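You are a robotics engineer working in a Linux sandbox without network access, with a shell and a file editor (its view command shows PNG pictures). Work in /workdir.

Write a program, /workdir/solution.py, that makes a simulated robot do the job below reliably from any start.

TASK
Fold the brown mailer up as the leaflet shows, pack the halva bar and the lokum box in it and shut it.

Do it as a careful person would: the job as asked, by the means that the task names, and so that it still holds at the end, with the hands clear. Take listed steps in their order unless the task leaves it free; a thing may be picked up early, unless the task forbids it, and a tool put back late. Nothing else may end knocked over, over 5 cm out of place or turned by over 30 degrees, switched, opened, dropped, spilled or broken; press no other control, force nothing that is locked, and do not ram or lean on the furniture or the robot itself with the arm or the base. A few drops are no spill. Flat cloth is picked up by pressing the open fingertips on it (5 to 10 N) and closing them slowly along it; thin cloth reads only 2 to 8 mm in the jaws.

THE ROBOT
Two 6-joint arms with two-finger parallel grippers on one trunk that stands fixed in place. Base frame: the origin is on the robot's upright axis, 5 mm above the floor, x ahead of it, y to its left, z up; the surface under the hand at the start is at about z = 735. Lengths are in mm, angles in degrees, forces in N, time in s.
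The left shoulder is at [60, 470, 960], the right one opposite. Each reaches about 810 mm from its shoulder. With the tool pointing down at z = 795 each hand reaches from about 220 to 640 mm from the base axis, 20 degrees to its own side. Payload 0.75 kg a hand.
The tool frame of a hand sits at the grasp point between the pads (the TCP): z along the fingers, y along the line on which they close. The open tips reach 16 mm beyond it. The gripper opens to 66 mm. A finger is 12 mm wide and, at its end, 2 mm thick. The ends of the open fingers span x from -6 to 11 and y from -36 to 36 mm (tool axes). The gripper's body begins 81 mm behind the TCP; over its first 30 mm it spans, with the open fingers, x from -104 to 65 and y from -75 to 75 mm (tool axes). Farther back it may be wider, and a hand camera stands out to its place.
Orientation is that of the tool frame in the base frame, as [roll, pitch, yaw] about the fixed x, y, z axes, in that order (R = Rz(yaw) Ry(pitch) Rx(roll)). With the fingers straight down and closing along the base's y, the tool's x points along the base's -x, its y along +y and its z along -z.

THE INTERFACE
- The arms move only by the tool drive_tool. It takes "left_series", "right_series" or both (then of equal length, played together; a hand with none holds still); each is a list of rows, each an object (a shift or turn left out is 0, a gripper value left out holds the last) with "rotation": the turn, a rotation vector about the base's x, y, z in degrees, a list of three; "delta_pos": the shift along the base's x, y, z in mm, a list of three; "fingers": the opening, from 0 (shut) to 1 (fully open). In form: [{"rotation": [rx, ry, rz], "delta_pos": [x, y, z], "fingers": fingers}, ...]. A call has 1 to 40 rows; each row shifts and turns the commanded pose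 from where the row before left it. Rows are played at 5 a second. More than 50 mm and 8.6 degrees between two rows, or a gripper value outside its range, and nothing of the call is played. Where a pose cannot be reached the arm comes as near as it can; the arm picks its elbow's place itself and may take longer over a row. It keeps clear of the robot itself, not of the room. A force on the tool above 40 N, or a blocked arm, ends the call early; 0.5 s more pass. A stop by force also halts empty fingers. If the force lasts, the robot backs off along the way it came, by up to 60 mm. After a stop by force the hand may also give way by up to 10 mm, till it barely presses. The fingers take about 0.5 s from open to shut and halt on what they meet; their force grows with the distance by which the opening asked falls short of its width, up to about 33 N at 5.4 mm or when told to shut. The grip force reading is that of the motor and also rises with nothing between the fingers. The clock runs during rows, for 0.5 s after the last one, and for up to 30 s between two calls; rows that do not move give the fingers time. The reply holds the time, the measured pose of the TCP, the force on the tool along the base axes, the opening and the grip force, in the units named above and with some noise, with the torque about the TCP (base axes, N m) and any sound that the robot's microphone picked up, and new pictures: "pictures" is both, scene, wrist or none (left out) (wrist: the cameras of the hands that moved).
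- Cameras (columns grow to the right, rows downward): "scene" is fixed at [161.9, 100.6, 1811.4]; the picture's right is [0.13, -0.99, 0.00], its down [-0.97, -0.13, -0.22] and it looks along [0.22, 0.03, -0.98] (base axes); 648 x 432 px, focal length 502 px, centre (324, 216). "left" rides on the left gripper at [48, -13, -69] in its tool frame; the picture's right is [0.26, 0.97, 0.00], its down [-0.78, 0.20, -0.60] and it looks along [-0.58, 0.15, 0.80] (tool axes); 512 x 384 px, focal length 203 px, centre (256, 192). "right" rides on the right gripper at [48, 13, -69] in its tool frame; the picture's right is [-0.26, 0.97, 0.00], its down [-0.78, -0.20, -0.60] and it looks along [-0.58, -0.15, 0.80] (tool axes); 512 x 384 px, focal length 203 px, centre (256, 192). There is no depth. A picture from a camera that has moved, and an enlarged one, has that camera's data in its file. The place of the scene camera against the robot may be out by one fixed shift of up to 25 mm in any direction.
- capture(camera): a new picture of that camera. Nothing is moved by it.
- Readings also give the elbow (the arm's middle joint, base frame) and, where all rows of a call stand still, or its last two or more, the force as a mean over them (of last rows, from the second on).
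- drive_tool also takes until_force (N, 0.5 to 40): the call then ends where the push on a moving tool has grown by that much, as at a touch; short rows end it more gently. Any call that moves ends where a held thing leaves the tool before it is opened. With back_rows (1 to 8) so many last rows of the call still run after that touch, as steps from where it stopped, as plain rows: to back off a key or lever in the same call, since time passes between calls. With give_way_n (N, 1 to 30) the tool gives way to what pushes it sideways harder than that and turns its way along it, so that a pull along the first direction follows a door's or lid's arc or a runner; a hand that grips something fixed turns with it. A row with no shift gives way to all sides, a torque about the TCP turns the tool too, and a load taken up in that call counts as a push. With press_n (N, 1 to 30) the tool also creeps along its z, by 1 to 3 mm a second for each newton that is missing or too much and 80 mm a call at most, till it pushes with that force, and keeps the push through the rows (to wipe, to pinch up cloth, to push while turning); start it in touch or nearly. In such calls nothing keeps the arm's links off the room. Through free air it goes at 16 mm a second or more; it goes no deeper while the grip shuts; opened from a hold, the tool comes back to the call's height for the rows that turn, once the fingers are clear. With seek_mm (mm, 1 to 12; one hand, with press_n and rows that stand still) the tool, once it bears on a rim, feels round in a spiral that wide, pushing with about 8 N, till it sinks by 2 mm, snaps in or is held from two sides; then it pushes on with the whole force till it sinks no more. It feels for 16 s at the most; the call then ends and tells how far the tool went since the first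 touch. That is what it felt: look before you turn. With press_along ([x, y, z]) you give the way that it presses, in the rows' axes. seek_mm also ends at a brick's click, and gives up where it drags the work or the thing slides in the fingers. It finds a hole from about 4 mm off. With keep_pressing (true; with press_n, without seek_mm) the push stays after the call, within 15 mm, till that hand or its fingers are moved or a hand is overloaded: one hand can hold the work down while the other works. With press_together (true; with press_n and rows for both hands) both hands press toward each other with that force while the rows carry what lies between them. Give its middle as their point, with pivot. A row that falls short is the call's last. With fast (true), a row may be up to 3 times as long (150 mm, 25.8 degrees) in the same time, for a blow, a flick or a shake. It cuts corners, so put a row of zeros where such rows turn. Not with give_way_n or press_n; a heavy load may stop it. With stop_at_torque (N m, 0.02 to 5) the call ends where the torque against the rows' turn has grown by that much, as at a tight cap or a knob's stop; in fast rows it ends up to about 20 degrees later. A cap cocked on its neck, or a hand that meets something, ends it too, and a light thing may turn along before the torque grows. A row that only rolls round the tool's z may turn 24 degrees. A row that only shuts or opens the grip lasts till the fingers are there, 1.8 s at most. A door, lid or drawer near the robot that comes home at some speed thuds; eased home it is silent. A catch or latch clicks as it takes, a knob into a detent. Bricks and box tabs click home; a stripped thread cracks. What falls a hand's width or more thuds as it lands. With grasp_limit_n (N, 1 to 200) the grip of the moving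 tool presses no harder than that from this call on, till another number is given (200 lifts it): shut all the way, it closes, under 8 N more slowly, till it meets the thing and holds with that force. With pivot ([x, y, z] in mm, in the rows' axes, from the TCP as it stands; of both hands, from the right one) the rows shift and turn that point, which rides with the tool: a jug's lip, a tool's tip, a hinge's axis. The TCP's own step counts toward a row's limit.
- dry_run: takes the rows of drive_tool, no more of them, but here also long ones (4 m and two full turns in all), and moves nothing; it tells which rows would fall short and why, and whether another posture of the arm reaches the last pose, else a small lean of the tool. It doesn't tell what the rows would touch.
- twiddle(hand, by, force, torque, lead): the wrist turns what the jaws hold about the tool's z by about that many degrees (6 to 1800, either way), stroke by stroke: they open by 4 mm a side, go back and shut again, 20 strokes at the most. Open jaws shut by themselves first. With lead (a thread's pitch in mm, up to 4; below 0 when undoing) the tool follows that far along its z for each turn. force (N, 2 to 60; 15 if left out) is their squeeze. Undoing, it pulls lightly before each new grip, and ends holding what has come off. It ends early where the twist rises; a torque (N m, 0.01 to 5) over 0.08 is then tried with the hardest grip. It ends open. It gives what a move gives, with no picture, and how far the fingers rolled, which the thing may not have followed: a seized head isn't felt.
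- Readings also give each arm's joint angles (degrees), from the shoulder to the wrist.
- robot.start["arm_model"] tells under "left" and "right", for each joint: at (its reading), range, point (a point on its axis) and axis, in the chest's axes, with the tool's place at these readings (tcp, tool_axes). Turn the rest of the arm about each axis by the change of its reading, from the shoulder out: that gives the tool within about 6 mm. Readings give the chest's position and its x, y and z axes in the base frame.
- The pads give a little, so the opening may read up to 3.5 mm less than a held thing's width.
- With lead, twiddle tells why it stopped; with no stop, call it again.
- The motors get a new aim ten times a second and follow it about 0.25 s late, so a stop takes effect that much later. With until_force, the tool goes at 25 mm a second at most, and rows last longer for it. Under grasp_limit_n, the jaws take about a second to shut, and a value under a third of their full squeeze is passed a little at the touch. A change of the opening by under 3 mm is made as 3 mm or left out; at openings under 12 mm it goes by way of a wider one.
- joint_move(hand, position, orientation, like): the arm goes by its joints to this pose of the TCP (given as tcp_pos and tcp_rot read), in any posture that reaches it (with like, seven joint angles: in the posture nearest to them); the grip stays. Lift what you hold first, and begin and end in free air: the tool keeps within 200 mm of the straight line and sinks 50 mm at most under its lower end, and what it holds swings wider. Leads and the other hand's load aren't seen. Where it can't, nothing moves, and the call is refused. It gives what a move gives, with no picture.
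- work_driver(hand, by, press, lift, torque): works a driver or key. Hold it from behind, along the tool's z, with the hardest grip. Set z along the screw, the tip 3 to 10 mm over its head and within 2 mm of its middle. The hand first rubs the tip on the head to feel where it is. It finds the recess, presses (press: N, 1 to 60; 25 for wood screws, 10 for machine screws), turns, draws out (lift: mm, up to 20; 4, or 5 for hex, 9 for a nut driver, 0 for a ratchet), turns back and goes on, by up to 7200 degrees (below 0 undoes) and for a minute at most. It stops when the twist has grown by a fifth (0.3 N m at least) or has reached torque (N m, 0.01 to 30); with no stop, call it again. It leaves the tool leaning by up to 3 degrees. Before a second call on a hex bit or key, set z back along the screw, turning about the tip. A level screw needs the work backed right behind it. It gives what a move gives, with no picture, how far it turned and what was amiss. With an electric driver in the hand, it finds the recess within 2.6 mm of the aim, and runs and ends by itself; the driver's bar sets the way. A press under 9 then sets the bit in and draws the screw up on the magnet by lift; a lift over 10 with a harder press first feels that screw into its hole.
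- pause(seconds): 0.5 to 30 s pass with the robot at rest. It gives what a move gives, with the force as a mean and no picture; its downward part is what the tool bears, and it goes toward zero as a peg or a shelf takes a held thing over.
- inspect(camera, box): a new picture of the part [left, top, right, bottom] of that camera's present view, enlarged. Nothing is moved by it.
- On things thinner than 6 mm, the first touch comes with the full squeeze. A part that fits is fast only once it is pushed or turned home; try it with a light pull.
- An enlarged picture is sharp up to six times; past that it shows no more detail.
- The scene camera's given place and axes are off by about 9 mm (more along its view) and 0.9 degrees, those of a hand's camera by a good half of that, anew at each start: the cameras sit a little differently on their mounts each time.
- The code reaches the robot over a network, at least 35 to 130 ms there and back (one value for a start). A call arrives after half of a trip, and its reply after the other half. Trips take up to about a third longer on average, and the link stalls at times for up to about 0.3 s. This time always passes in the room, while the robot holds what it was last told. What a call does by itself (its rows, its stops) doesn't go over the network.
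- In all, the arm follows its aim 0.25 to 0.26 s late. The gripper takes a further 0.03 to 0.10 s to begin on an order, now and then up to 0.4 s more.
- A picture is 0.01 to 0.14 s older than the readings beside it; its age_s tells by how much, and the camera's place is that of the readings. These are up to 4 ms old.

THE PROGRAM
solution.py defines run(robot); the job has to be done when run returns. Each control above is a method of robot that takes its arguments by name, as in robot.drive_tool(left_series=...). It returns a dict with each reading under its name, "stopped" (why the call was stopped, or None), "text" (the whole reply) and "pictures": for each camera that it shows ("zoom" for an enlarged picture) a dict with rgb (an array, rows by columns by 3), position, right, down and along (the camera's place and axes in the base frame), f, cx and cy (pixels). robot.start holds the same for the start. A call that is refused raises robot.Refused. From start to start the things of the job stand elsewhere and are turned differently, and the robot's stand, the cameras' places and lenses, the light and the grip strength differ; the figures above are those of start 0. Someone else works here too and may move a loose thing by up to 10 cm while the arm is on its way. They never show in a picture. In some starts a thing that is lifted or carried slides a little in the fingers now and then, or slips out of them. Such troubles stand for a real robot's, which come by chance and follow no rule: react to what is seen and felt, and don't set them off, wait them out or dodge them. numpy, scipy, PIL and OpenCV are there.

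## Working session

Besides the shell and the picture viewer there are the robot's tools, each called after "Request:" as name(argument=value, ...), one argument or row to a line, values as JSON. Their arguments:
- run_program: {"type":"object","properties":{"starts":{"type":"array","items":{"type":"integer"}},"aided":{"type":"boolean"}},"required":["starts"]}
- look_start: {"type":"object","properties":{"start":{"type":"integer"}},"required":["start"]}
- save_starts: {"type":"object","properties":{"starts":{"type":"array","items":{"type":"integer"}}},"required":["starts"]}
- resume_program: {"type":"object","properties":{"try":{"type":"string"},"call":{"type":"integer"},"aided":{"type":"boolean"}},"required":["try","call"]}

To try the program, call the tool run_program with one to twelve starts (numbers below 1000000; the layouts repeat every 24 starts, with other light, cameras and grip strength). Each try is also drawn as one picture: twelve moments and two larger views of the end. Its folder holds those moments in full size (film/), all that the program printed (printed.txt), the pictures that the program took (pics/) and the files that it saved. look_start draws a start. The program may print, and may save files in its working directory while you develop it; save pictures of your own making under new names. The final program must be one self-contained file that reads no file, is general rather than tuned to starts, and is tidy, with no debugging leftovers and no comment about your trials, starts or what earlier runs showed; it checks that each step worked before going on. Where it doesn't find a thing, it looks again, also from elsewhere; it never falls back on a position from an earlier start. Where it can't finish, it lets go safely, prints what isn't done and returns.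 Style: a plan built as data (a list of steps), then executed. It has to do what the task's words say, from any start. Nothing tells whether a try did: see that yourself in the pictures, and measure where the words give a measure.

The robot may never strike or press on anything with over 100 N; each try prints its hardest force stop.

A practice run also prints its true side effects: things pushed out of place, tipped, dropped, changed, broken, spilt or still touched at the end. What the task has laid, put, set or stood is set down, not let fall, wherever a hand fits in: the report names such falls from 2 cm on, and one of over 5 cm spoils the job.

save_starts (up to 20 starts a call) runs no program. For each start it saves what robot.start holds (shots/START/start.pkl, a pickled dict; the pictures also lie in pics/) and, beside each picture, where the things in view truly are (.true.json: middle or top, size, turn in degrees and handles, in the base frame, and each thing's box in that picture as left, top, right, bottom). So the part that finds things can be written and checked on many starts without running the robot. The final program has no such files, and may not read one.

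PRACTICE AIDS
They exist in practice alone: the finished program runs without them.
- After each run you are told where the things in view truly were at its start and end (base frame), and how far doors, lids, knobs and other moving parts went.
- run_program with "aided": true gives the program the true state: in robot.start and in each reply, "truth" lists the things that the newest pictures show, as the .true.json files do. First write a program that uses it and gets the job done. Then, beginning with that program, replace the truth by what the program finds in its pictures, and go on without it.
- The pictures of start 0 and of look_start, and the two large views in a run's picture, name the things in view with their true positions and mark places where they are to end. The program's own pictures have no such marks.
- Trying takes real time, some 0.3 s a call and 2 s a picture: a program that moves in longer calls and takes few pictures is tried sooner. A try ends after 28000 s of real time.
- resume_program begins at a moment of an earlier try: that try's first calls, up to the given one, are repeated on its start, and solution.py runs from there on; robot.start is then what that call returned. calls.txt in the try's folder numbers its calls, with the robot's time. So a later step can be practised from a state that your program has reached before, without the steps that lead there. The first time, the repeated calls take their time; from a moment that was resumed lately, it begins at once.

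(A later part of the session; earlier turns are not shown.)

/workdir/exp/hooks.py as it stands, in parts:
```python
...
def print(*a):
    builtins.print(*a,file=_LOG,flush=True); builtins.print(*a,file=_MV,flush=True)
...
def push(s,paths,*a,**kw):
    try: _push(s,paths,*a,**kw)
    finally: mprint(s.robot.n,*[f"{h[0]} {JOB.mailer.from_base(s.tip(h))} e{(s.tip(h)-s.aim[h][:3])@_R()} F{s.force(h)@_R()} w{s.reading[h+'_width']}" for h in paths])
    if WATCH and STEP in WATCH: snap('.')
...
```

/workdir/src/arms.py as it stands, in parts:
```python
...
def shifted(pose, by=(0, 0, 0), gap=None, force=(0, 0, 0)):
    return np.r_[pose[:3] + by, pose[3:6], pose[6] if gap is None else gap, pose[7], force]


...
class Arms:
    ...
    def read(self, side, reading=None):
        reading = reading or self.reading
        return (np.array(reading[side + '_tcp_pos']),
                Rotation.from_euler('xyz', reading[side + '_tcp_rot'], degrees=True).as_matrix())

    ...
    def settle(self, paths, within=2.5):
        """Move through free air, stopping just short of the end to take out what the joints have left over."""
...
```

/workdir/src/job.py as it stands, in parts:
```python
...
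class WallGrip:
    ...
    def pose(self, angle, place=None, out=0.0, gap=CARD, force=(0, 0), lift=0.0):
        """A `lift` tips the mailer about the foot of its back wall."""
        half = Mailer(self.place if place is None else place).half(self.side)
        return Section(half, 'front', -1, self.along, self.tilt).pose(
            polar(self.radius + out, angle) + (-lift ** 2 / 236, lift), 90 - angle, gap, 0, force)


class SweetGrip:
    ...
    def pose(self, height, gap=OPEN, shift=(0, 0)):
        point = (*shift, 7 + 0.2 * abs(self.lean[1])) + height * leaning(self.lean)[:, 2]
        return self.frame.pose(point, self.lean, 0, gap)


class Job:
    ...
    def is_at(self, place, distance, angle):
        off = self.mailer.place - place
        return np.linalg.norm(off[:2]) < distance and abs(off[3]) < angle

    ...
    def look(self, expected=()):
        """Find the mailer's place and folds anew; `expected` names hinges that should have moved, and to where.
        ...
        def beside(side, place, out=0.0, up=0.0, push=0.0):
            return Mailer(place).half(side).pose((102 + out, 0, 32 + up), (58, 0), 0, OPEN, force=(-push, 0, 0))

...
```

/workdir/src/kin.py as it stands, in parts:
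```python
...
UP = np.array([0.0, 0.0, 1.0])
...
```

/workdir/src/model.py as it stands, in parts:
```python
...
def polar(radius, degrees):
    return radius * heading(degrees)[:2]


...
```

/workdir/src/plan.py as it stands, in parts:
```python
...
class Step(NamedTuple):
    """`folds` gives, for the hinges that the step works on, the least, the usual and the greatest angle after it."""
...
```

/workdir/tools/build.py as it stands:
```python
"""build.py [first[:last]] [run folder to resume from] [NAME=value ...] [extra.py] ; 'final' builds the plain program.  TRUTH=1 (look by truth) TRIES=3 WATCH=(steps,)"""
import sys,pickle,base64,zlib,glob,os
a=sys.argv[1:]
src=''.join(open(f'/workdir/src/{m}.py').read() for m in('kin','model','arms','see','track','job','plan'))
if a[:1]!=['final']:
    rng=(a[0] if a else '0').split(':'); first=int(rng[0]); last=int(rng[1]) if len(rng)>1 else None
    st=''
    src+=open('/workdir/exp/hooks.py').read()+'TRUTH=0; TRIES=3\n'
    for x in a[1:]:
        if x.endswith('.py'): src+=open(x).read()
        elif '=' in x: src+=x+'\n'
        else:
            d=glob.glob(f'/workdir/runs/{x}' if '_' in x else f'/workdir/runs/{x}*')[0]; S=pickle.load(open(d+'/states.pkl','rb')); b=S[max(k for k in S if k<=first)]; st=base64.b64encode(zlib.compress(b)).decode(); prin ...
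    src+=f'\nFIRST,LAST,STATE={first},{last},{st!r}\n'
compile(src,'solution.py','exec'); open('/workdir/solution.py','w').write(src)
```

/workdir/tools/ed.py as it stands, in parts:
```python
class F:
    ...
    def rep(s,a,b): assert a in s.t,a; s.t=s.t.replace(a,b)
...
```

```bash
cd /workdir && grep -A90 '^== 4' runs/096_start130/moves.txt | cut -c1-170 | grep -v '^[0-9]*$' | head -70
```

```text
== 4 lift the edge of the front wall (call 104, 179.1 s)
105 l [ -35.4 -129.2   19.1] e[-0.4 -5.2  1.6] F[ 0.2 -0.7  3.4] w65.9
106 l [ -32.2 -119.9    3.6] e[2.8 4.1 0.1] F[-2.4  0.2  2.6] w65.9
107 l [ -34.9 -124.1    3.5] e[ 0.1 -0.1 -0. ] F[0.6 0.4 2.8] w65.9
108 l [ -35.6 -123.6   -1. ] e[-0.6 -0.6  0.5] F[ 1.  -2.8 21.3] w65.5
109 clamp left (26, np.float64(54.5)) 58.8 12.1
110 l [-35.3 -61.    2.4] e[-0.3  0.2 -0.8] F[ 2.3 -1.3 15.6] w52.2
111 l [-35.1 -61.5   2.1] e[-0.1 -0.3 -0.7] F[-1.   0.6  6.1] w53.6
113 l [-36.8 -60.7  90.7] e[-1.8  0.5 -0.9] F[-7.4  9.1  0.8] w65.5
114 l [-122.4  297.4  181.5] e[-2.   0.2 -2. ] F[-4.4 -2.7 -0.4] w65.5
117  S [352  67 747 -19] front=5
track time 0.5
118 l [ -32.6 -125.8   20. ] e[ 2.4 -2.1  2.5] F[ 2.  -0.9  3.2] w65.5
119 l [ -35.6 -125.6    3.9] e[-0.6 -1.8  0.4] F[ 0.6 -1.8  3.3] w65.5
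120 l [ -35.9 -124.6   -1. ] e[-0.9 -1.8  0.5] F[-0.1 -2.9 24.1] w65.5
121 clamp left (26, np.float64(54.24894831557419)) 58.8 11.3
122 l [-35.5 -60.7   3.8] e[-0.5  0.9  0.6] F[-1.3  0.6 21.2] w57.0
123 l [-35.4 -62.1   3.5] e[-0.4 -0.5  0.9] F[-4.6  4.6 12.2] w57.0
125 l [-35.5 -59.5  89.5] e[-0.5  2.1 -2.1] F[-7.8  8.   0.7] w65.9
126 l [-121.5  294.4  181.1] e[ 0.  -0.3 -2.4] F[-3.5 -3.3 -0.8] w65.9
129  S [352  66 747 -20] front=24
track time 0.5
== 5 lift the edge of the flap (call 129, 236.1 s)
130 l [-32.8 291.4  21.6] e[ 2.2 -2.1  4.1] F[ 0.6 -0.7  2.8] w62.9
131 l [-34.8 295.9   4.1] e[0.2 2.4 0.6] F[ 1.4 -1.1  3.9] w62.9
132 l [-34.9 296.3  -1.1] e[0.1 3.8 0.4] F[-1.   1.9 27.4] w62.9
133 clamp left (26, np.float64(48.5)) 53.6 15.0
134 l [-33.8 237.    3.1] e[ 1.2 -0.6 -0.3] F[-1.3  2.2 18.6] w52.2
135 l [-34.1 239.    4.4] e[0.9 1.4 1.5] F[ 6.5 -1.8  3.8] w49.6
137 l [-36.2 239.6  91.6] e[-1.2  2.  -0.1] F[ 1.6 -1.5 -3.4] w65.9
138 l [-124.6  295.6  182.9] e[-0.4  1.2 -0.6] F[ 5.7  1.8 -1. ] w65.9
141  S [353  67 747 -20] flap=26
track time 0.5
== 6 fold up the front wall (call 141, 263.8 s)
142 r [-33.5 -97.1  40.8] e[ 1.5  3.9 10.3] F[-0.5 -7.1  3.6] w35.1
143 r [-35.6 -88.9  23.6] e[-0.6  0.9  1.3] F[-1.7 -5.7  5.8] w31.8
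144 clamp right (33,) 0.0 22.3
fold up the front wall: the jaws have not got the card
145 l [-125.3  294.9  182.7] e[-0.1  0.8 -0.2] F[ 3.6  1.1 -0.7] w65.9
146 r [-36.7 -88.3  21.1] e[-0.4  0.8 -0.4] F[-1.4 -4.3  5.8] w0.0
148 r [ -23.2 -172.4   71.6] e[-0.4 -3.6 -6.7] F[ 1.3  6.  -7.5] w20.0
149 r [  48.4 -186.8  181.2] e[ 0.2  0.  -2.3] F[-1.3  0.8 -5.2] w65.9
152  S [347  51 747 -20] front=17
track time 0.8
153 r [-33.8 -99.   37.7] e[1.2 2.1 7.1] F[-0.4 -5.3  4.3] w35.1
154 r [-35.5 -86.9  26.1] e[-0.5  2.8  3.8] F[-1.  -5.7  4.5] w28.9
155 r [-35.4 -88.6  21.9] e[-0.4  1.1 -0.4] F[1.5 2.4 5.3] w28.5
156 clamp right (33,) 0.0 22.9
fold up the front wall: the jaws have not got the card
157 l [-128.5  310.4  182.7] e[ 0.  0. -0.] F[4.4 0.7 1.6] w65.9
158 r [-36.8 -90.7  17.9] e[-0.1 -0.6 -1.8] F[ 1.  -1.6  4.3] w0.0
160 r [ -22.8 -175.7   67.1] e[-0.6 -4.5 -8.5] F[ 0.1  6.1 -5.8] w20.0
161 r [  55.4 -177.7  185.4] e[2.  0.8 1.9] F[-2.5 -0.3 -3.9] w65.9
164  S [340  29 747 -21] 
track time 0.7
165 r [-34.5 -96.9  35.4] e[0.5 4.2 4.9] F[-0.7 -5.6  4. ] w34.8
166 r [-35.1 -88.   24.6] e[-0.1  1.7  2.2] F[-1.1 -5.5  5.8] w31.8
167 r [-35.5 -88.1  23.1] e[-0.5  1.6  0.8] F[0.8 0.6 4.4] w31.8
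168 clamp right (33,) 0.0 23.0
fold up the front wall: the jaws have not got the card
169 l [-130.8  334.1  182.8] e[-0.2  0.9  0.1] F[ 5.5  2.  -0.3] w65.9
170 r [-34.1 -89.6  20.1] e[ 0.1 -0.3 -1.2] F[1.7 2.3 4. ] w0.0
172 r [ -22.1 -176.2   71.1] e[-2.1 -6.  -6.3] F[-0.   4.6 -7.1] w20.0
173 l [-119.5  300.6  181.2] e[-0.6 -0.8 -2.3] F[ 3.3  3.1 -2.1] w65.9 r [  59.9 -175.4  182.1] e[-1.2  0.3 -1.4] F[-1.6 -0.5 -2.8] w65.9
176  S [334   9 747 -22] 
track time 0.7
FAILED 6 fold up the front wall
end 176 323.3
```

```bash
cd /workdir && for d in runs/096_* runs/091_*; do echo -n "$(basename $d) $(grep -B4 '^== 6' $d/moves.txt | grep -o 'front=[0-9]*' | tail -1) $(awk '/^== 4/,/^== 6/' $d/out.txt | grep -o 'front=[0-9]*' | tail -1) "; grep -A4 '^== 6' $d/moves.txt | tail -4 | sed -n '1,/clamp/p' | sed 's/ F\[.*\] / /; s/^[0-9]* //' | tr -s ' ' | tr '\n' '|' | cut -c1-200; echo; done
```

```text
096_start120  front=25 r [-32.9 -99.6 33.4] e[2.1 1.5 2.8] w36.2|r [-34.8 -89.6 22.9] e[0.2 0.1 0.5] w30.4|clamp right (33,) 2.4 28.2|

096_start121  front=24 l [ 34.9 -100. 31.9] e[-0.1 1. 1.3] w34.7|l [ 35.9 -89.6 22.6] e[0.9 0.1 0.3] w31.6|clamp left (33,) 2.3 24.1|

096_start122  front=23 r [-32. -98.7 36.9] e[3. 2.4 6.3] w34.2|r [-34.6 -89.9 23.1] e[ 0.4 -0.1 0.8] w31.2|clamp right (33,) 2.7 33.2|

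096_start123  front=24 r [-36.3 -98.7 34.3] e[-1.3 2.4 3.7] w36.0|r [-35.1 -89.6 22.4] e[-0.1 0.1 0. ] w29.0|clamp right (33,) 2.9 33.3|

096_start124  front=24 r [-32.7 -98.3 36.2] e[2.3 2.8 5.7] w35.0|r [-35.6 -89.3 22.2] e[-0.6 0.5 -0.2] w30.9|clamp right (33,) 2.7 32.3|

096_start125  front=24 l [ 31.9 -100.3 34.4] e[-3.1 0.8 3.8] w33.6|l [ 35.7 -89.5 23.4] e[0.7 0.3 1. ] w30.6|clamp left (33,) 2.6 32.6|

096_start126  front=25 l [ 33. -102.2 33.1] e[-2. -1.2 2.5] w34.9|l [ 35. -90.3 21.8] e[ 0. -0.6 -0.5] w31.0|clamp left (33,) 2.2 33.2|

096_start127  front=24 r [ -32.8 -101.9 32. ] e[ 2.2 -0.8 1.4] w35.0|r [-34.8 -89.1 23.6] e[0.2 0.6 1.3] w29.0|clamp right (33,) 2.2 24.5|

096_start128  front=25 l [ 33.2 -99.9 34.1] e[-1.8 1.2 3.6] w34.1|l [ 35.7 -90.1 22.5] e[ 0.7 -0.4 0.2] w31.1|clamp left (33,) 2.5 32.3|

096_start129  front=23 r [ -34. -101.4 34.9] e[ 1. -0.3 4.3] w34.7|r [-35.8 -89.7 22.7] e[-0.8 0.1 0.3] w31.6|clamp right (33,) 2.5 33.1|

096_start130  front=24 r [-33.5 -97.1 40.8] e[ 1.5 3.9 10.3] w35.1|r [-35.6 -88.9 23.6] e[-0.6 0.9 1.3] w31.8|clamp right (33,) 0.0 22.3|

096_start131  front=22 l [ 34.7 -96.4 34.1] e[-0.3 4.7 3.5] w34.3|l [ 35.5 -89. 22.2] e[ 0.5 0.7 -0.1] w31.4|clamp left (33,) 2.6 30.6|

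091_start100  front=27 r [-32.2 -97.7 32.3] e[2.8 3.4 1.7] w35.1|r [-35.9 -89.6 21.1] e[-0.9 0.2 -1.2] w31.1|clamp right (33,) 2.4 32.8|

091_start101  front=24 l [ 33.6 -100.5 33.1] e[-1.4 0.5 2.5] w32.9|l [ 34.1 -88.5 22.6] e[-0.9 1.3 0.3] w28.9|clamp left (33,) 2.5 25.0|

091_start102  front=25 l [ 32. -100.4 33.9] e[-3. 0.6 3.3] w33.8|l [ 35.2 -90.3 23.5] e[ 0.2 -0.5 1.1] w30.8|clamp left (33,) 2.5 32.9|

091_start104   
091_start107  front=26 l [ 34.1 -99. 37.7] e[-0.9 2.1 7.2] w33.6|l [ 34.9 -88.5 23.4] e[-0.1 1.2 1.1] w30.4|clamp left (33,) 2.8 33.3|

091_start111  front=27 r [-35.9 -98.2 33.5] e[-0.9 2.8 3. ] w34.1|r [-37.1 -88.9 22.6] e[-2.1 0.9 0.3] w30.9|clamp right (33,) 2.1 32.1|

091_start112  front=25 r [-33.3 -99.2 33.2] e[1.7 1.9 2.7] w34.7|r [-35.6 -89.5 23.6] e[-0.6 0.3 1.3] w31.7|clamp right (33,) 2.3 29.4|

091_start113  front=24 l [ 34.1 -101.1 35. ] e[-0.9 -0.1 4.4] w36.0|l [ 33.3 -89.9 21.9] e[-1.7 -0.2 -0.4] w29.0|clamp left (33,) 2.5 32.7|

091_start115  front=26 l [ 35.3 -99.8 36.9] e[0.3 1.2 6.3] w35.0|l [ 36.8 -88.6 22.2] e[ 1.8 1.2 -0.1] w29.0|clamp left (33,) 2.2 29.0|

091_start116  front=25 l [ 34.8 -100.2 34.7] e[-0.2 0.8 4.1] w33.5|l [ 35. -88.6 22.1] e[ 0. 1.1 -0.2] w30.8|clamp left (33,) 2.3 26.7|

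091_start96  front=26 r [-33.5 -98.9 33.3] e[1.5 2.2 2.8] w35.0|r [-35.3 -88.9 22.7] e[-0.3 0.9 0.3] w29.1|clamp right (33,) 2.4 28.9|

091_start97  front=26 l [ 33.6 -97.4 37.4] e[-1.4 3.6 6.9] w36.1|l [ 34.9 -89.2 22.9] e[-0.1 0.5 0.6] w29.0|clamp left (33,) 3.1 33.6|
```

```bash
cd /workdir && cat src/model.py && sed -n 1,104p src/kin.py
```

```text
# ---------------------------------------------------------------- the mailer
# Mailer frame: origin in the middle of the floor panel, x to the right, y toward the lid, z up.

CARD = 3.0


def mailer_panels():
    """Name -> (parent, point on the hinge, direction away from the parent, outline), all lying flat."""
    def both(half):
        return half + [(-x, y) for x, y in reversed(half)]

    corner = [(60 + 22 * np.cos(a), 267.5 + 22 * np.sin(a)) for a in np.radians([0, 22.5, 45, 67.5, 90])]
    panels = {
        'floor': (None, (0, 0), (0, 1), both([(98.2, -59), (98.2, 59)])),
        'front': ('floor', (0, -59), (0, -1), both([(11, -120), (95, -120), (95, -59)])
                  + [(-8, -112), (0, -109), (8, -112)]),
        'back': ('floor', (0, 59), (0, 1), both([(95, 59), (95, 120)])),
        'lid': ('back', (0, 120), (0, 1), both([(87, 120), (87, 234.5)])),
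        'flap': ('lid', (0, 234.5), (0, 1), both([(82, 234.5)] + corner)),
    }
    ear = [(95, 62.3), (146, 62.3), (149.5, 66), (149.5, 102), (126, 116.3), (95, 118.3)]
    wing = [(87, 122.5), (95, 124), (107, 129.5), (119, 141), (130, 155), (139, 171), (139, 209.5), (87, 228)]
    for side, s in SIDE.items():
        for name, parent, hinge, outline in (
                ('front ear', 'front', 95, [(x, -y) for x, y in reversed(ear)]),
                ('back ear', 'back', 95, ear),
                ('wing', 'lid', 87, wing),
                ('outer', 'floor', 98.2, [(98.2, -60.4), (159.2, -60.4), (159.2, 60.4), (98.2, 60.4)]),
                ('top', side + ' outer', 159.2, [(159.2, -60.4), (166.2, -56), (166.2, 56), (159.2, 60.4)]),
                ('inner', side + ' top', 166.2, [(166.2, -56), (224, -53), (224, 53), (166.2, 56)])):
            panels[f'{side} {name}'] = (parent, (s * hinge, 0), (s, 0), [(s * x, y) for x, y in outline][::int(s)])
    return panels


PANELS = mailer_panels()


def panel_frames(angles):
    """Name -> (R, t), which take a panel's flat points to where they are at these fold angles."""
    frames = {}
    for name, (parent, point, away, _) in PANELS.items():
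        R, t = frames.get(parent, (np.eye(3), np.zeros(3)))
        point = np.array([*point, 0.0])
        fold = turn(np.radians(angles.get(name, 0.0)) * np.array([away[1], -away[0], 0.0]))
        frames[name] = R @ fold, t + R @ (point - fold @ point)
    return frames


def on_panel(name, point, angles):
    """Where a panel's flat point is at these fold angles, and the panel's axes."""
    R, t = panel_frames(angles)[name]
    return R @ point + t, R


class Mailer:
    """Where the mailer lies (x, y, z of its floor's middle, azimuth of its x axis) and how far it is folded."""

    def __init__(self, place, angles=None):
        self.place = np.array(place, float)
        self.angles = dict(angles or {})

    def __getitem__(self, name):
        return self.angles.get(name, 0.0)

    def is_box(self):
        return min(self['left outer'], self['right outer']) > 75

    def to_base(self, points):
        return np.asarray(points, float) @ rz(np.radians(self.place[3])).T + self.place[:3]

    def from_base(self, points):
        return (np.asarray(points, float) - self.place[:3]) @ rz(np.radians(self.place[3]))

    def frames(self):
        """Rotations and shifts of all panels, from lying flat to the base frame."""
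        R, t = map(np.array, zip(*panel_frames(self.angles).values()))
        return rz(np.radians(self.place[3])) @ R, self.to_base(t)

    def corners(self):
        R, t = self.frames()
        return np.concatenate([np.array(panel[3]) @ R[k, :, :2].T + t[k] for k, panel in enumerate(PANELS.values())])

    def half(self, side):
        """The mailer's frame, mirrored if need be so that this side of it counts as the right one."""
        return Frame(self.place[:3], rz(np.radians(self.place[3])) * [SIDE[side], 1, 1])


class Section:
    """The upright plane across a hinge of the blank, with coordinates (outward from the hinge, up).

    `camera` (+1 or -1) puts the hand's camera to the left or right of the outward direction. The plane lies
    `along` the hinge from its middle, and the hand leans that way by `tilt`.
    """

    def __init__(self, frame, name, camera, along=0.0, tilt=0.0):
        _, point, away, _ = PANELS[name]
        self.frame, self.camera = frame, camera
        self.axes = np.array([[*away, 0.0], UP])
        hinge = np.abs(np.cross(*self.axes))
        self.origin, self.tilt = np.array([*point, 0.0]) + along * hinge, tilt * hinge

    def pose(self, point, lean=0.0, gap=0.0, finger=0.0, force=(0, 0)):
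        """The hand leans outward by `lean`; finger +1 is the outer one."""
        return self.frame.pose(self.origin + point @ self.axes, (lean * self.axes[0] + self.tilt)[:2],
                               azimuth(self.axes[0]) + 90 * self.camera, gap, finger * self.camera, force @ self.axes)

    def of(self, point):
        return (self.frame.of(point) - self.origin) @ self.axes.T


def polar(radius, degrees):
    return radius * heading(degrees)[:2]


def crease(length, degrees):
    """The moment (N mm) that it takes to fold a fresh crease of this length that far."""
    return 0.036 * length * (0.35 * degrees + 0.65 * np.clip(degrees, -18, 18))
"""Fold the brown mailer as the leaflet shows, pack the halva bar and the lokum box in it and shut it."""

import contextlib
import functools
import re
from typing import Callable, NamedTuple

import cv2
import numpy as np
from scipy.ndimage import map_coordinates
from scipy.optimize import least_squares
from scipy.spatial.transform import Rotation

# ---------------------------------------------------------------- geometry and kinematics

SIDE = {'left': -1.0, 'right': 1.0}
OTHER = {'left': 'right', 'right': 'left'}
UP = np.array([0.0, 0.0, 1.0])
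UPPER_ARM, FOREARM, HAND = np.array([60.0, 0.0, 300.0]), 300.0, 200.0
TIP = np.array([3.0, 0.0, 16.0])
OPEN = 66.0
STIFFNESS = 1000 * np.array([82.0, 250.0, 240.0, 45.0, 80.0, 20.0])  # N mm per radian


def ry(a):
    c, s = np.cos(a), np.sin(a)
    return np.array([[c, 0, s], [0, 1, 0], [-s, 0, c]])


def rz(a):
    c, s = np.cos(a), np.sin(a)
    return np.array([[c, -s, 0], [s, c, 0], [0, 0, 1]])


def turn(vector):
    return cv2.Rodrigues(np.asarray(vector, float))[0]


def heading(degrees):
    return np.array([np.cos(np.radians(degrees)), np.sin(np.radians(degrees)), 0.0])


def azimuth(vector):
    return np.degrees(np.arctan2(vector[1], vector[0]))


def wrap(degrees, about=0.0, period=360.0):
    return (degrees - about + period / 2) % period - period / 2 + about


def shoulder(side):
    return np.array([60.0, -470.0 * SIDE[side], 960.0])


def forward(side, q):
    """TCP and tool axes at the six joint angles q (radians)."""
    s = SIDE[side]
    upper = rz(s * q[0]) @ ry(q[1])
    fore = upper @ ry(q[2])
    R = fore @ rz(s * q[3]) @ ry(q[4]) @ rz(s * q[5])
    return shoulder(side) + upper @ UPPER_ARM + fore[:, 2] * FOREARM + R[:, 2] * HAND, R


def inverse(side, tcp, R, like):
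    """Joint angles for a tool pose, in the wrist posture nearest to `like`."""
    s, upper, crook = SIDE[side], np.linalg.norm(UPPER_ARM), np.arctan2(UPPER_ARM[0], UPPER_ARM[2])
    w = tcp - R[:, 2] * HAND - shoulder(side)
    swing = np.arctan2(w[1], w[0])
    bend = np.arccos(np.clip((w @ w - upper ** 2 - FOREARM ** 2) / (2 * upper * FOREARM), -1, 1))
    lean = (np.arctan2(np.hypot(w[0], w[1]), w[2])
            - np.arctan2(FOREARM * np.sin(bend), upper + FOREARM * np.cos(bend)))
    M = (rz(swing) @ ry(lean + bend)).T @ R
    a, b, c = np.arctan2(M[1, 2], M[0, 2]), np.arccos(np.clip(M[2, 2], -1, 1)), np.arctan2(M[2, 1], -M[2, 0])
    q = np.array([s * swing, lean - crook, bend + crook, s * a, b, s * c])
    flipped = np.r_[q[:3], q[3] - np.copysign(np.pi, q[3]), -b, q[5] - np.copysign(np.pi, q[5])]
    return min(q, flipped, key=lambda angles: np.abs(angles - like).sum())


def joint_loads(side, q, point, force):
    """The joint torques (N mm) with which the hand exerts this force at this point."""
    s = SIDE[side]
    upper = rz(s * q[0]) @ ry(q[1])
    fore = upper @ ry(q[2])
    hand = fore @ rz(s * q[3]) @ ry(q[4])
    elbow = shoulder(side) + upper @ UPPER_ARM
    axes = np.array([s * UP, upper[:, 1], upper[:, 1], s * fore[:, 2], hand[:, 1], s * hand[:, 2]])
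    pivots = np.array([shoulder(side)] * 2 + [elbow] + [elbow + fore[:, 2] * FOREARM] * 3)
    return (axes * np.cross(point - pivots, force)).sum(1)


def sag(q):
    """How far the arm's own weight takes the joints past their commands."""
    return np.radians([0.0, 0.6 + 0.9 * np.sin(q[1]), 0.45, 0.0, 0.0, 0.0])


def wrist(pose):
    tcp, R = tool_frame(pose)
    return tcp - R[:, 2] * HAND


def stretch(side, pose):
    """How far the wrist is from the shoulder; the arm is straight at 606."""
    return np.linalg.norm(wrist(pose) - shoulder(side))
```

```bash
cd /workdir && cat > tools/errs.py <<'EOF'
"""errs.py step runs... : the tracking errors of the first calls of a step"""
import sys,glob,re
step,n=sys.argv[1],int(sys.argv[2])
for r in sys.argv[3:]:
  for d in sorted(glob.glob(f'/workdir/runs/{r}_*')):
    t=open(d+'/moves.txt').read()
    m=re.search(rf'^== {step} .*?(?=^== |\Z)',t,re.S|re.M)
    if not m: continue
    L=[l for l in m[0].split('\n')[1:] if ' e[' in l or 'clamp' in l][:n]
    print(d[-3:],' | '.join(' '.join(h+'('+','.join(str(round(float(x))) for x in e.split())+')' for h,e in re.findall(r'([lr]) \[[^\]]*\] e\[([^\]]*)\]',l)) or 'C'+l.split()[-2] for l in L))
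EOF
python3 tools/errs.py 7 6 096; echo; python3 tools/errs.py 17 9 096; echo; python3 tools/errs.py 19 7 096; echo; python3 tools/errs.py 20 7 096
```

```text
120 l(2,2,2) | l(-1,-1,1) | C1.8 | l(-5,-5,2) r(-4,2,0) | l(-3,-1,-1) r(-4,2,0) | l(0,0,-1)
121 r(-3,2,2) | r(1,-1,0) | C2.0 | r(6,-6,0) l(6,2,0) | r(2,0,-2) l(4,1,0) | r(0,-1,0)
122 l(3,2,1) | l(-1,-1,-1) | C1.8 | l(-6,-5,-2) r(-2,3,3) | l(-3,-2,-1) r(-2,5,3) | l(0,-2,-1)
123 l(4,2,0) | l(-1,0,0) | C2.0 | l(-6,-6,0) r(-1,2,2) | l(-3,-2,-1) r(-2,2,2) | l(0,0,0)
124 l(5,1,4) | l(-1,0,0) | C2.0 | l(-4,-4,0) r(1,3,3) | l(-3,2,-2) r(0,3,3) | l(-1,-2,-2)
125 r(-4,2,3) | r(-1,1,0) | C1.9 | r(6,-6,0) l(0,2,4) | r(3,2,0) l(2,4,4) | r(0,-2,-1)
126 r(-1,1,1) | r(0,0,0) | C1.8 | r(6,-5,-1) l(3,2,0) | r(1,0,-2) l(3,1,0) | r(2,-2,-1)
127 l(2,1,1) | l(-1,0,0) | C1.9 | l(-4,-6,0) r(-6,3,-1) | l(-2,0,-3) r(-4,1,0) | l(0,-1,0)
128 r(-4,0,2) | r(2,0,1) | C1.9 | r(8,-4,0) l(1,2,2) | r(4,0,-2) l(2,2,2) | r(0,0,-1)
129 l(3,1,2) | l(0,-1,0) | C2.0 | l(-4,-4,-1) r(-3,6,3) | l(-3,1,-3) r(-3,4,3) | l(-1,-1,1)
131 r(-2,1,3) | r(2,-2,-1) | C2.0 | r(3,-5,0) l(-2,5,6) | r(0,1,-2) l(-1,6,5) | r(0,-1,0)

120 l(-2,3,2) | l(0,0,2) | C1.8 | l(0,0,-1) | r(1,-1,0) | r(1,0,0) | r(0,1,1) | r(-1,0,-2) | l(0,-1,-1)
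121 l(1,1,0) | l(0,0,-1) | C2.0 | l(0,0,-3) | r(1,1,0) | r(-1,-1,0) | r(-1,1,-1) | r(-2,-1,-3) | l(0,-1,-3)
122 l(0,0,0) | l(0,-1,1) | C1.8 | l(0,0,0) | r(0,2,3) | r(0,-1,1) | r(0,0,1) | r(0,-4,-5) | l(1,0,0)
123 l(-1,4,2) | l(0,-2,-1) | C1.7 | l(0,-1,-1) | r(-1,0,0) | r(0,0,0) | r(0,2,1) | r(2,1,-1) | l(0,-1,-1)
124 l(-2,3,3) | l(1,0,0) | C1.7 | l(1,0,0) | r(-1,1,1) | r(1,-1,0) | r(0,1,0) | r(0,-1,-2) | l(1,0,0)
125 l(0,4,3) r(-2,4,4) | l(0,0,1) r(0,0,-1) | l(1,-2,-3) r(1,-2,-4) | l(0,-1,0) r(0,-1,-1) | l(-2,1,1) r(1,1,0) | l(1,2,3) r(-1,2,4) | l(1,0,0) r(-1,0,1) | l(1,0,-4) r(0,-3,-4) | l(0,-3,0) r(0,-1,0)
126 l(-2,-1,4) | l(2,-1,-1) | l(0,0,-5) | l(0,0,-3) | C1.8 | l(-1,-4,-2) | r(0,1,-1) | r(2,-1,0) | r(0,1,1)
127 l(0,1,3) | l(0,-1,-2) | C1.9 | l(1,-1,-2) | r(1,0,-3) | r(1,1,0) | r(0,2,1) | r(0,-1,1) | l(1,-1,-2)
128 l(0,2,2) | l(-2,-2,-6) | l(2,1,-2) | l(0,-1,-2) | C1.8 | l(-2,0,-1) | r(1,0,0) | r(-1,-1,0) | r(0,2,1)
129 l(0,-1,1) | l(1,0,0) | C2.0 | l(0,-1,-2) | r(1,-1,0) | r(0,-1,0) | r(0,1,1) | r(-2,-1,-1) | l(0,-1,-2)
131 l(-1,0,2) | l(1,0,2) | C2.0 | l(1,0,1) | r(-2,0,0) | r(0,0,1) | r(1,2,2) | r(1,-1,-2) | l(2,0,1)

120 r(0,0,1) | r(-1,-1,0) | r(1,0,0) | C1.8 | r(0,2,-1) | r(-1,1,-2) | r(1,0,-2)
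121 r(0,2,1) | r(0,0,0) | r(0,0,0) | C2.0 | r(0,0,-2) | r(1,2,0) | r(1,0,-1)
122 r(0,1,1) | r(0,0,0) | r(1,1,0) | C1.8 | r(0,3,0) | r(0,1,-2) | r(1,2,-3)
123 r(-2,-1,1) | r(0,1,0) | r(0,0,1) | C1.7 | r(-1,0,-1) | r(0,2,1) | r(0,1,0)
124 r(-2,-1,2) | r(0,1,0) | r(0,1,0) | C1.7 | r(-1,0,-2) | r(0,2,0) | r(1,0,-1)
126 r(0,0,2) | r(1,1,-1) | r(0,-1,-1) | C1.8 | r(-1,0,-2) | r(-2,2,-1) | r(1,0,-2)
127 r(0,0,0) | r(0,1,0) | r(0,0,1) | C1.9 | r(0,2,0) | r(-1,2,3) | r(0,0,1)
128 r(-1,0,1) | r(1,0,0) | r(0,0,1) | C1.8 | r(-1,2,-1) | r(-1,1,-2) | r(1,1,-2)
129 r(-1,-2,1) | r(1,1,0) | r(1,0,0) | C1.7 | r(-1,2,1) | r(0,4,0) | r(1,1,-1)
131 r(0,0,3) | r(0,0,1) | r(-1,-1,0) | C2.0 | r(-1,0,-1) | r(0,1,-1) | r(0,1,-1)

120 l(-1,0,4) r(-1,1,3) | l(1,-1,1) r(2,-1,-6) | r(1,-1,-1) | l(1,0,0) r(0,-2,1) | l(1,1,-3) r(0,-2,1) | l(-1,3,1) r(-1,0,7) | l(-2,4,0)
121 l(1,0,0) r(-1,0,1) | l(1,-1,0) r(2,0,-7) | r(1,1,0) | l(0,0,3) r(0,-2,1) | l(0,3,2) r(0,-1,2) | l(-4,2,-1) r(-2,0,7) | l(-5,4,1)
122 l(0,0,1) r(0,-2,3) | l(0,0,-4) r(2,2,-6) | l(-1,-1,-3) r(0,-1,-2) | l(1,0,0) r(1,0,-1) | l(2,-2,6) r(-1,-2,1) | l(2,0,2) r(-1,-1,1) | l(-2,4,4) r(-4,1,10)
123 l(1,1,3) r(-2,-3,1) | l(0,-1,-1) r(2,2,-5) | r(0,-1,0) | l(-1,-1,2) r(0,-2,1) | l(-1,1,1) r(1,-2,2) | l(-1,1,-1) r(0,-1,4) | l(-3,2,0)
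124 l(-1,2,2) r(0,-2,4) | l(0,0,1) r(0,2,-4) | r(0,-1,-3) | r(1,-1,-2) | l(2,-2,3) r(2,-2,-1) | l(2,0,0) r(1,-1,-1) | l(0,2,3) r(-2,0,5)
126 l(0,0,4) r(-3,0,2) | l(1,2,2) r(4,1,-5) | r(0,-1,-2) | l(1,-2,-1) r(-2,-2,0) | l(1,0,-1) r(-2,-2,0) | l(-2,4,0) r(-4,-2,5) | l(-3,4,0)
127 l(0,0,1) r(-1,1,3) | l(0,-1,3) r(2,2,-2) | l(0,-1,-1) r(0,-1,0) | l(0,0,-1) r(-1,-2,0) | l(2,1,-1) r(0,-2,0) | l(-2,3,-2) r(-2,-3,3) | l(-2,4,1)
128 l(0,0,2) r(-2,-2,4) | l(0,0,0) r(0,1,-4) | r(0,-1,-4) | r(0,-1,0) | l(0,-1,2) r(0,0,1) | l(1,0,1) r(0,0,2) | l(-4,2,-2) r(0,1,6)
129 l(0,0,2) r(-4,1,4) | l(1,-2,-1) r(3,1,-6) | r(1,0,0) | l(-1,0,-1) r(-1,-2,0) | l(-1,3,-1) r(0,-2,0) | l(-2,6,0) r(-1,-2,5) | l(0,7,1)
131 l(1,0,2) r(-1,-3,2) | l(1,-1,0) r(2,2,-6) | r(0,0,-1) | l(1,1,1) r(0,-2,0) | l(0,1,0) r(0,-2,1) | l(-1,5,2) r(-2,2,7) | l(-2,5,0)
```

```bash
cd /workdir && cp -r src old/src_096 && cat tools/ed.py && PYTHONPATH=tools python3 - <<'EOF'
from ed import F
with F('job') as f:
    f.rep("""            self.arms.settle({side: [shifted(grip.pose(angle, out=52, gap=44), 60 * UP),
                                     grip.pose(angle, out=42, gap=44), grip.pose(angle, gap=30)]})
""","""            entry = shifted(grip.pose(angle, out=40, gap=44), 0.8 * (self.mailer['front'] - angle) * UP)
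            self.arms.settle({side: [shifted(grip.pose(angle, out=52, gap=44), 60 * UP), entry]}, 4)
            self.arms.settle({side: [entry, grip.pose(angle, gap=30)]})
""")
    f.rep("flap.pose(polar(75, 36), 52, 44)","flap.pose(polar(77, 31), 52, 44)")
    f.rep("""        self.arms.push({side: [*(beside(side, place, push=4) for place in places), beside(side, goal, 15)]""","""        self.arms.push({side: [*(beside(side, place, 0, 3, 8) for place in places), beside(side, goal, 15)]""")
    f.rep("""        for _ in range(4):
            if self.is_at(goal, 50, 6) and abs(self.mailer.place[0] - goal[0]) < 22:
                return
""","""        for slack in (0, 1, 2, 3):
            if self.is_at(goal, 50 + 5 * slack, 6 + slack) and abs(self.mailer.place[0] - goal[0]) < 22 + 4 * slack:
                return
""")
with F('plan') as f:
    f.rep('''    """`folds` gives, for the hinges that the step works on, the least, the usual and the greatest angle after it."""
''','''    """`folds` gives, for the hinges that the step works on, the least, the usual and the greatest angle after it.

    The steps that it `needs` are done again first if their folds have come undone.
    """
''')
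    f.rep("""    tries: int = 3
""","""    tries: int = 3
    needs: tuple = ()
""")
    f.rep("""PLAN = [
""","""LIFT_FRONT = Step('lift the edge of the front wall', Job.pinch_up, ('front', 1, 61), {'front': (20, 26, 100)}, 14)
LIFT_FLAP = Step('lift the edge of the flap', Job.pinch_up, ('flap', -1, 55), {'flap': (20, 26, 60)}, 7)

PLAN = [
""")
    f.rep("""    Step('lift the edge of the front wall', Job.pinch_up, ('front', 1, 61), {'front': (20, 26, 100)}, 14),
    Step('lift the edge of the flap', Job.pinch_up, ('flap', -1, 55), {'flap': (20, 26, 60)}, 7),
    Step('fold up the front wall', Job.fold_front_wall, (), {'front': (70, 86, 100)}),
    Step('raise the back wall', Job.raise_back_wall, (), {'back': (40, 51, 100), 'flap': (-25, -3, 45)}),
""","""    LIFT_FRONT,
    LIFT_FLAP,
    Step('fold up the front wall', Job.fold_front_wall, (), {'front': (70, 86, 100)}, needs=(LIFT_FRONT,)),
    Step('raise the back wall', Job.raise_back_wall, (), {'back': (40, 51, 100), 'flap': (-25, -3, 45)}),
""")
    f.rep('''def carry_out(job, step):
    """Try a step until the pictures show that it has worked."""
    expected = {name: usual for name, (_, usual, _) in step.folds.items()}
    for _ in range(step.tries):
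        try:
            step.action(job, *step.arguments)
            job.look(expected)
            if all(least <= job.mailer[name] <= most for name, (least, _, most) in step.folds.items()):
''','''def has_worked(job, step):
    return all(least <= job.mailer[name] <= most for name, (least, _, most) in step.folds.items())


def carry_out(job, step):
    """Try a step until the pictures show that it has worked."""
    expected = {name: usual for name, (_, usual, _) in step.folds.items()}
    for _ in range(step.tries):
        if not all(has_worked(job, earlier) or carry_out(job, earlier) for earlier in step.needs):
            break
        try:
            step.action(job, *step.arguments)
            job.look(expected)
            if has_worked(job, step):
''')
EOF
python3 tools/build.py 17 096_start125
```

```text
class F:
    def __init__(s,n): s.p='/workdir/'+(n if '/' in n else f'src/{n}.py'); s.t=open(s.p).read()
    def __enter__(s): return s
    def __exit__(s,e,*a):
        if e is None: open(s.p,'w').write(s.t)
    def rep(s,a,b): assert a in s.t,a; s.t=s.t.replace(a,b)
    def cut(s,a,b,new): i=s.t.index(a); k=s.t.index(b,i+1) if b else len(s.t); s.t=s.t[:i]+new+s.t[k:]
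resume 096_start125 call 376
```

```bash
cd /workdir && python3 tools/build.py 17:18 096_start125
```

```text
resume 096_start125 call 376
```

Request:
resume_program(
  try="096_start125",
  call=376,
  aided=true,
)

```text
start 125: the program ran to its end; ended at 866 s after 27 calls; force stops 0; side effects: none; picture: runs/097_start125/film.png
truly, at the start (base frame, mm): brown mailer middle [339.0, -117.0, 734.0], turned -117.0 degrees; halva bar middle [584.0, 223.0, 741.0], turned -60.0 degrees; brown mailer inside top [343.0, -118.0, 735.0], turned -117.0 degrees; lokum box middle [501.0, -375.0, 742.0], turned 172.0 degrees; brown mailer right lid wing middle [448.0, -295.0, 734.0], turned to 0.0 degrees (shut 90.0, open 0.0); brown mailer right back ear middle [362.0, -265.0, 734.0], turned to 0.0 degrees (shut 90.0, open 0.0); brown mailer lid middle [497.0, -198.0, 734.0], turned to -0.0 degrees (shut 90.0, open 0.0); brown mailer left front ear middle [316.0, 31.0, 734.0], turned to -0.0 degrees (shut 90.0, open 0.0); brown mailer back wall middle [419.0, -157.0, 734.0], turned to -0.0 degrees (shut 90.0, open 0.0); brown mailer right outer wall middle [280.0, -231.0, 734.0], turned to -0.0 degrees (shut 90.0, open 0.0); brown mailer tuck flap middle [572.0, -236.0, 734.0], turned to -0.0 degrees (shut 90.0, open 0.0); brown mailer right wall top middle [265.0, -261.0, 734.0], turned to 0.0 degrees (shut 90.0, open 0.0); brown mailer right inner wall middle [250.0, -291.0, 734.0], turned to 0.0 degrees (shut 90.0, open 0.0); brown mailer left outer wall middle [398.0, -2.0, 734.0], turned to -0.0 degrees (shut 90.0, open 0.0); brown mailer left wall top middle [414.0, 28.0, 734.0], turned to 0.0 degrees (shut 90.0, open 0.0); brown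 mailer front wall middle [260.0, -76.0, 734.0], turned to 0.0 degrees (shut 90.0, open 0.0)
truly, at the end (base frame, mm): brown mailer middle [378.0, -4.0, 734.0], turned -90.0 degrees; halva bar middle [371.0, -3.0, 744.0], turned -92.0 degrees; brown mailer inside top [382.0, -4.0, 735.0], turned -90.0 degrees; lokum box middle [368.0, -4.0, 763.0], turned 88.0 degrees; brown mailer left lid wing middle [436.0, 105.0, 853.0], turned to 0.5 degrees (shut 90.0, open 0.0); brown mailer right lid wing middle [412.0, -91.0, 853.0], turned to 91.3 degrees (shut 90.0, open 0.0); brown mailer right wall top middle [377.0, -99.0, 795.0], turned to 81.3 degrees (shut 90.0, open 0.0); brown mailer left wall top middle [378.0, 91.0, 795.0], turned to 84.1 degrees (shut 90.0, open 0.0); brown mailer right outer wall middle [377.0, -103.0, 765.0], turned to 89.6 degrees (shut 90.0, open 0.0); brown mailer right inner wall middle [377.0, -95.0, 766.0], turned to 98.0 degrees (shut 90.0, open 0.0); brown mailer left outer wall middle [378.0, 94.0, 765.0], turned to 89.6 degrees (shut 90.0, open 0.0); brown mailer left front ear middle [345.0, 91.0, 763.0], turned to 89.5 degrees (shut 90.0, open 0.0); brown mailer left inner wall middle [378.0, 87.0, 766.0], turned to 95.2 degrees (shut 90.0, open 0.0); brown mailer tuck flap middle [435.0, -5.0, 937.0], turned to -2.7 degrees (shut 90.0, open 0.0); brown mailer lid middle [436.0, -5.0, 852.0], turned to 1.3 degrees (shut 90.0, open 0.0); brown mailer front wall middle [318.0, -4.0, 764.0], turned to 89.4 degrees (shut 90.0, open 0.0)
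truly, parts that move: brown mailer right lid wing turns from 90 (shut) to 0 (open) degrees: 0 at the start, 0 to 153.3 on the way, 91.3 at the end; brown mailer right back ear turns from 90 (shut) to 0 (open) degrees: 0 at the start, -0.8 to 144.3 on the way, 89.5 at the end; brown mailer lid turns from 90 (shut) to 0 (open) degrees: -0 at the start, -1 to 8.3 on the way, 1.3 at the end; brown mailer left front ear turns from 90 (shut) to 0 (open) degrees: -0 at the start, -19.9 to 146.6 on the way, 89.5 at the end; brown mailer back wall turns from 90 (shut) to 0 (open) degrees: -0 at the start, -0.6 to 129.5 on the way, 89.8 at the end; brown mailer right outer wall turns from 90 (shut) to 0 (open) degrees: -0 at the start, -0.2 to 90.4 on the way, 89.6 at the end; brown mailer tuck flap turns from 90 (shut) to 0 (open) degrees: -0 at the start, -28.3 to 56.8 on the way, -2.7 at the end; brown mailer right wall top turns from 90 (shut) to 0 (open) degrees: 0 at the start, -0.4 to 99.4 on the way, 81.3 at the end
```

```bash
cd /workdir && cut -c1-190 runs/097*/moves.txt | head -24; python3 tools/build.py 6:8 096_start130
```

```text
== 17 fold in the right wing (call 377, 804.3 s)
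378 l [-122.1    4.1   44.4] e[-1.   4.1  3.9] F[-4.3 -5.5  4.5] w65.9 r [119.6   4.4  44.8] e[-1.5  4.4  4.3] F[ 3.8 -3.   4.4] w65.6
379 l [-109.5    0.6   32.2] e[0.5 0.6 0.2] F[-2.7 -7.6  3.6] w65.9 r [109.5   0.3  31.8] e[-0.5  0.3 -0.2] F[ 3.4 -3.1  5. ] w65.6
380 l [-143.8  -37.8   29.8] e[ 0.9 -1.7 -2.2] F[ 3.3  4.6 -5.2] w65.9 r [ 89.1 -14.7  30.4] e[ 0.8 -1.1 -1.6] F[-2.6  0.5  2.8] w65.6
381 l [-239.1  -46.7  161.2] e[ 0.1 -1.4 -0.8] F[ 2.   6.3 -4.6] w65.9 r [182.6  -7.2 158.8] e[-0.2 -2.8 -3.2] F[-3.3  4.4 -5. ] w65.6
382 l [-256.1  -16.4  183.5] e[-1.1  0.6  0. ] F[-0.8  0.4 -5.4] w65.9 r [256.3 -14.8 184.7] e[1.3 2.2 1.2] F[ 0.6  0.1 -5.5] w65.6
382
383
385  T  [377  -3 734 -90]  front=89 lid=2 flap=-3 LfEa=90 LbEa=90 LOu=90 LTo=84 LIn=95 RfEa=90 RbEa=90 ROu=90 RTo=81 RIn=98
       halva bar [371  -2 744 -92   0]
       lokum box [368  -3 763  88   0]
off [-25.    3.    1.7   0. ]
      SEEN [25.5 -0.8  0.  -0.2] 
track time 0.7
387 l [-20.8  57.1 176.5] e[-1.1  0.8  0.3] F[-0.7  0.3  3.4] w31.8
388 l [-15.7  54.4 161. ] e[-0.7 -2.1 -2. ] F[-5.  -3.7  1.1] w29.0
389 l [-14.4  56.2 161.4] e[ 0.6 -0.3 -1.6] F[-7.4 -5.  -1.5] w29.0
390 clamp left (33,) 1.8 33.0
391 l [-14.4  57.1 161.3] e[ 0.6  0.6 -1.7] F[-6.9 -6.7 10.3] w1.8
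392 r [138.7  80.7 145.5] e[-0.4 -1.3  0.1] F[ 5.8 -7.3  0.8] w0.0
393 r [127.5  81.2 138.9] e[ 0.5 -0.8  0.4] F[ 6.5 -8.9  0.2] w0.0
394 r [ 55.6  33.5 138.7] e[0.2 1.6 1.2] F[ 8.4 -7.8  1.4] w0.0
396 r [176.6  20.1 194.6] e[-0.3 -1.6 -2.7] F[-6.   7.4 -0.7] w0.0
397 l [-13.3  57.7 161.5] e[ 1.7  1.2 -1.4] F[6.4 8.6 5. ] w1.8
resume 096_start130 call 141
```

Request:
resume_program(
  try="096_start130",
  call=141,
  aided=true,
)

```text
start 130: the program ran to its end; ended at 325 s after 24 calls; force stops 0; side effects: sweet box front is still touched; picture: runs/098_start130/film.png
truly, at the start (base frame, mm): brown mailer middle [340.0, 82.0, 746.0], turned -35.0 degrees; halva bar middle [287.0, 400.0, 754.0], turned 12.0 degrees; brown mailer inside top [342.0, 85.0, 748.0], turned -35.0 degrees; lokum box middle [521.0, -185.0, 754.0], turned 170.0 degrees; brown mailer left lid wing middle [351.0, 291.0, 746.0], turned to 0.0 degrees (shut 90.0, open 0.0); brown mailer lid middle [441.0, 228.0, 746.0], turned to -0.0 degrees (shut 90.0, open 0.0); brown mailer left back ear middle [290.0, 223.0, 746.0], turned to 0.0 degrees (shut 90.0, open 0.0); brown mailer back wall middle [391.0, 155.0, 746.0], turned to -0.0 degrees (shut 90.0, open 0.0); brown mailer tuck flap middle [489.0, 297.0, 746.0], turned to -0.0 degrees (shut 90.0, open 0.0); brown mailer left outer wall middle [234.0, 155.0, 746.0], turned to -0.0 degrees (shut 90.0, open 0.0); brown mailer right lid wing middle [531.0, 166.0, 746.0], turned to 0.0 degrees (shut 90.0, open 0.0); brown mailer left wall top middle [206.0, 175.0, 746.0], turned to 0.0 degrees (shut 90.0, open 0.0); brown mailer right back ear middle [490.0, 85.0, 746.0], turned to 0.0 degrees (shut 90.0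, open 0.0); brown mailer left inner wall middle [179.0, 194.0, 746.0], turned to 0.0 degrees (shut 90.0, open 0.0); brown mailer front wall middle [289.0, 8.0, 746.0], turned to 0.0 degrees (shut 90.0, open 0.0); brown mailer right front ear middle [389.0, -60.0, 746.0], turned to -0.0 degrees (shut 90.0, open 0.0)
truly, at the end (base frame, mm): brown mailer middle [337.0, 32.0, 747.0], turned -8.0 degrees; halva bar middle [305.0, 491.0, 754.0], turned 169.0 degrees; brown mailer inside top [338.0, 36.0, 748.0], turned -8.0 degrees; lokum box middle [515.0, -324.0, 754.0], turned -180.0 degrees; brown mailer front wall middle [328.0, -28.0, 777.0], turned to 85.7 degrees (shut 90.0, open 0.0); brown mailer left front ear middle [208.0, -14.0, 776.0], turned to -8.4 degrees (shut 90.0, open 0.0); brown mailer left outer wall middle [209.0, 51.0, 747.0], turned to 0.8 degrees (shut 90.0, open 0.0); brown mailer back wall middle [348.0, 110.0, 770.0], turned to 50.8 degrees (shut 90.0, open 0.0); brown mailer right front ear middle [447.0, -49.0, 776.0], turned to -8.4 degrees (shut 90.0, open 0.0); brown mailer left wall top middle [176.0, 56.0, 748.0], turned to -0.3 degrees (shut 90.0, open 0.0); brown mailer left back ear middle [228.0, 127.0, 769.0], turned to 0.0 degrees (shut 90.0, open 0.0); brown mailer right outer wall middle [465.0, 14.0, 747.0], turned to 0.7 degrees (shut 90.0, open 0.0); brown mailer tuck flap middle [364.0, 218.0, 903.0], turned to -3.3 degrees (shut 90.0, open 0.0); brown mailer left inner wall middle [143.0, 61.0, 748.0], turned to -0.1 degrees (shut 90.0, open 0.0); brown mailer lid middle [356.0, 165.0, 839.0], turned to 0.7 degrees (shut 90.0, open 0.0); brown mailer right back ear middle [468.0, 91.0, 769.0], turned to 0.4 degrees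 (shut 90.0, open 0.0)
truly, parts that move: brown mailer left lid wing turns from 90 (shut) to 0 (open) degrees: 0 at the start, 0 to 0.1 on the way, 0.1 at the end; brown mailer lid turns from 90 (shut) to 0 (open) degrees: -0 at the start, -0 to 6.9 on the way, 0.7 at the end; brown mailer left back ear turns from 90 (shut) to 0 (open) degrees: 0 at the start, 0 to 0 on the way, 0 at the end; brown mailer back wall turns from 90 (shut) to 0 (open) degrees: -0 at the start, -0.1 to 97.3 on the way, 50.8 at the end; brown mailer tuck flap turns from 90 (shut) to 0 (open) degrees: -0 at the start, -27.7 to 56.3 on the way, -3.3 at the end; brown mailer left outer wall turns from 90 (shut) to 0 (open) degrees: -0 at the start, -0 to 0.8 on the way, 0.8 at the end; brown mailer right lid wing turns from 90 (shut) to 0 (open) degrees: 0 at the start, 0 to 0.3 on the way, 0.3 at the end; brown mailer left wall top turns from 90 (shut) to 0 (open) degrees: 0 at the start, -0.3 to 0.1 on the way, -0.3 at the end
```

```bash
cd /workdir && cut -c1-190 runs/098*/moves.txt | head -40
```

```text
== 6 fold up the front wall (call 142, 264.0 s)
143 r [ -34.8 -121.    58.3] e[0.2 2.9 9.2] F[ 0.4 -4.7  4.2] w45.1
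144 r [ -35.  -120.3   35.6] e[-0.   1.8  0.3] F[-1.4 -4.2  4.3] w45.1
145 r [ -35.6 -103.    27.6] e[-0.6 -0.3  0.1] F[ 0.3 -6.6  4.2] w35.9
146 r [-33.8 -89.8  23. ] e[ 1.2 -0.1  0.7] F[-1.7 -6.9  3.7] w28.1
147 clamp right (33,) 2.6 29.0
148 r [  42.8 -250.1   24.6] e[0.5 4.  5.1] F[-1.9 -7.1 15.4] w2.6
150 r [ -14.6 -106.1   38.3] e[ 2.  -1.   0.4] F[ -0.2 -11.8   3.3] w1.9
150
150
151
153  T  [340  28 746  -8]  front=86 flap=26 LfEa=-8 RfEa=-8
       halva bar [305 491 754 169   0]
       lokum box [ 515 -324  754 -180    0]
off [5.  2.  1.3 0. ]
track time 0.6
== 7 raise the back wall (call 153, 293.5 s)
154 l [-32.1 265.2  21.4] e[ 2.9 -0.6  0.1] F[2.6 1.5 3.2] w30.7
155 l [-34.8 253.4  14.3] e[ 0.2 -0.  -0.5] F[2.  0.7 2.6] w25.5
156 clamp left (33,) 1.9 28.8
157 l [-40.8  24.9 197.6] e[-5.8 -4.2 -1.1] F[-5.9  9.4 -0.9] w1.9 r [-36.3 -55.8  38.4] e[-4.1  3.7  0.5] F[-1.8 -6.8  1.2] w1.9
159 l [-37.1 183.1 155.4] e[-2.1  0.9 -2.2] F[ 0.4 -1.4  2.9] w1.9 r [-35.  -58.   38.9] e[-2.7  1.5  1. ] F[-2.5 -7.9  2.2] w1.9
161 l [-35.8 227.6 204.4] e[-0.8 -1.7  1.4] F[ 0.5 -1.4 -5.3] w40.0
162 l [-58.8 353.  184.8] e[1.3 0.9 1.3] F[ 6.1  0.9 -1.2] w64.0
162
163
165  T  [337  32 747  -8]  back=51 flap=-3
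track time 1.1
end 165 324.4
```

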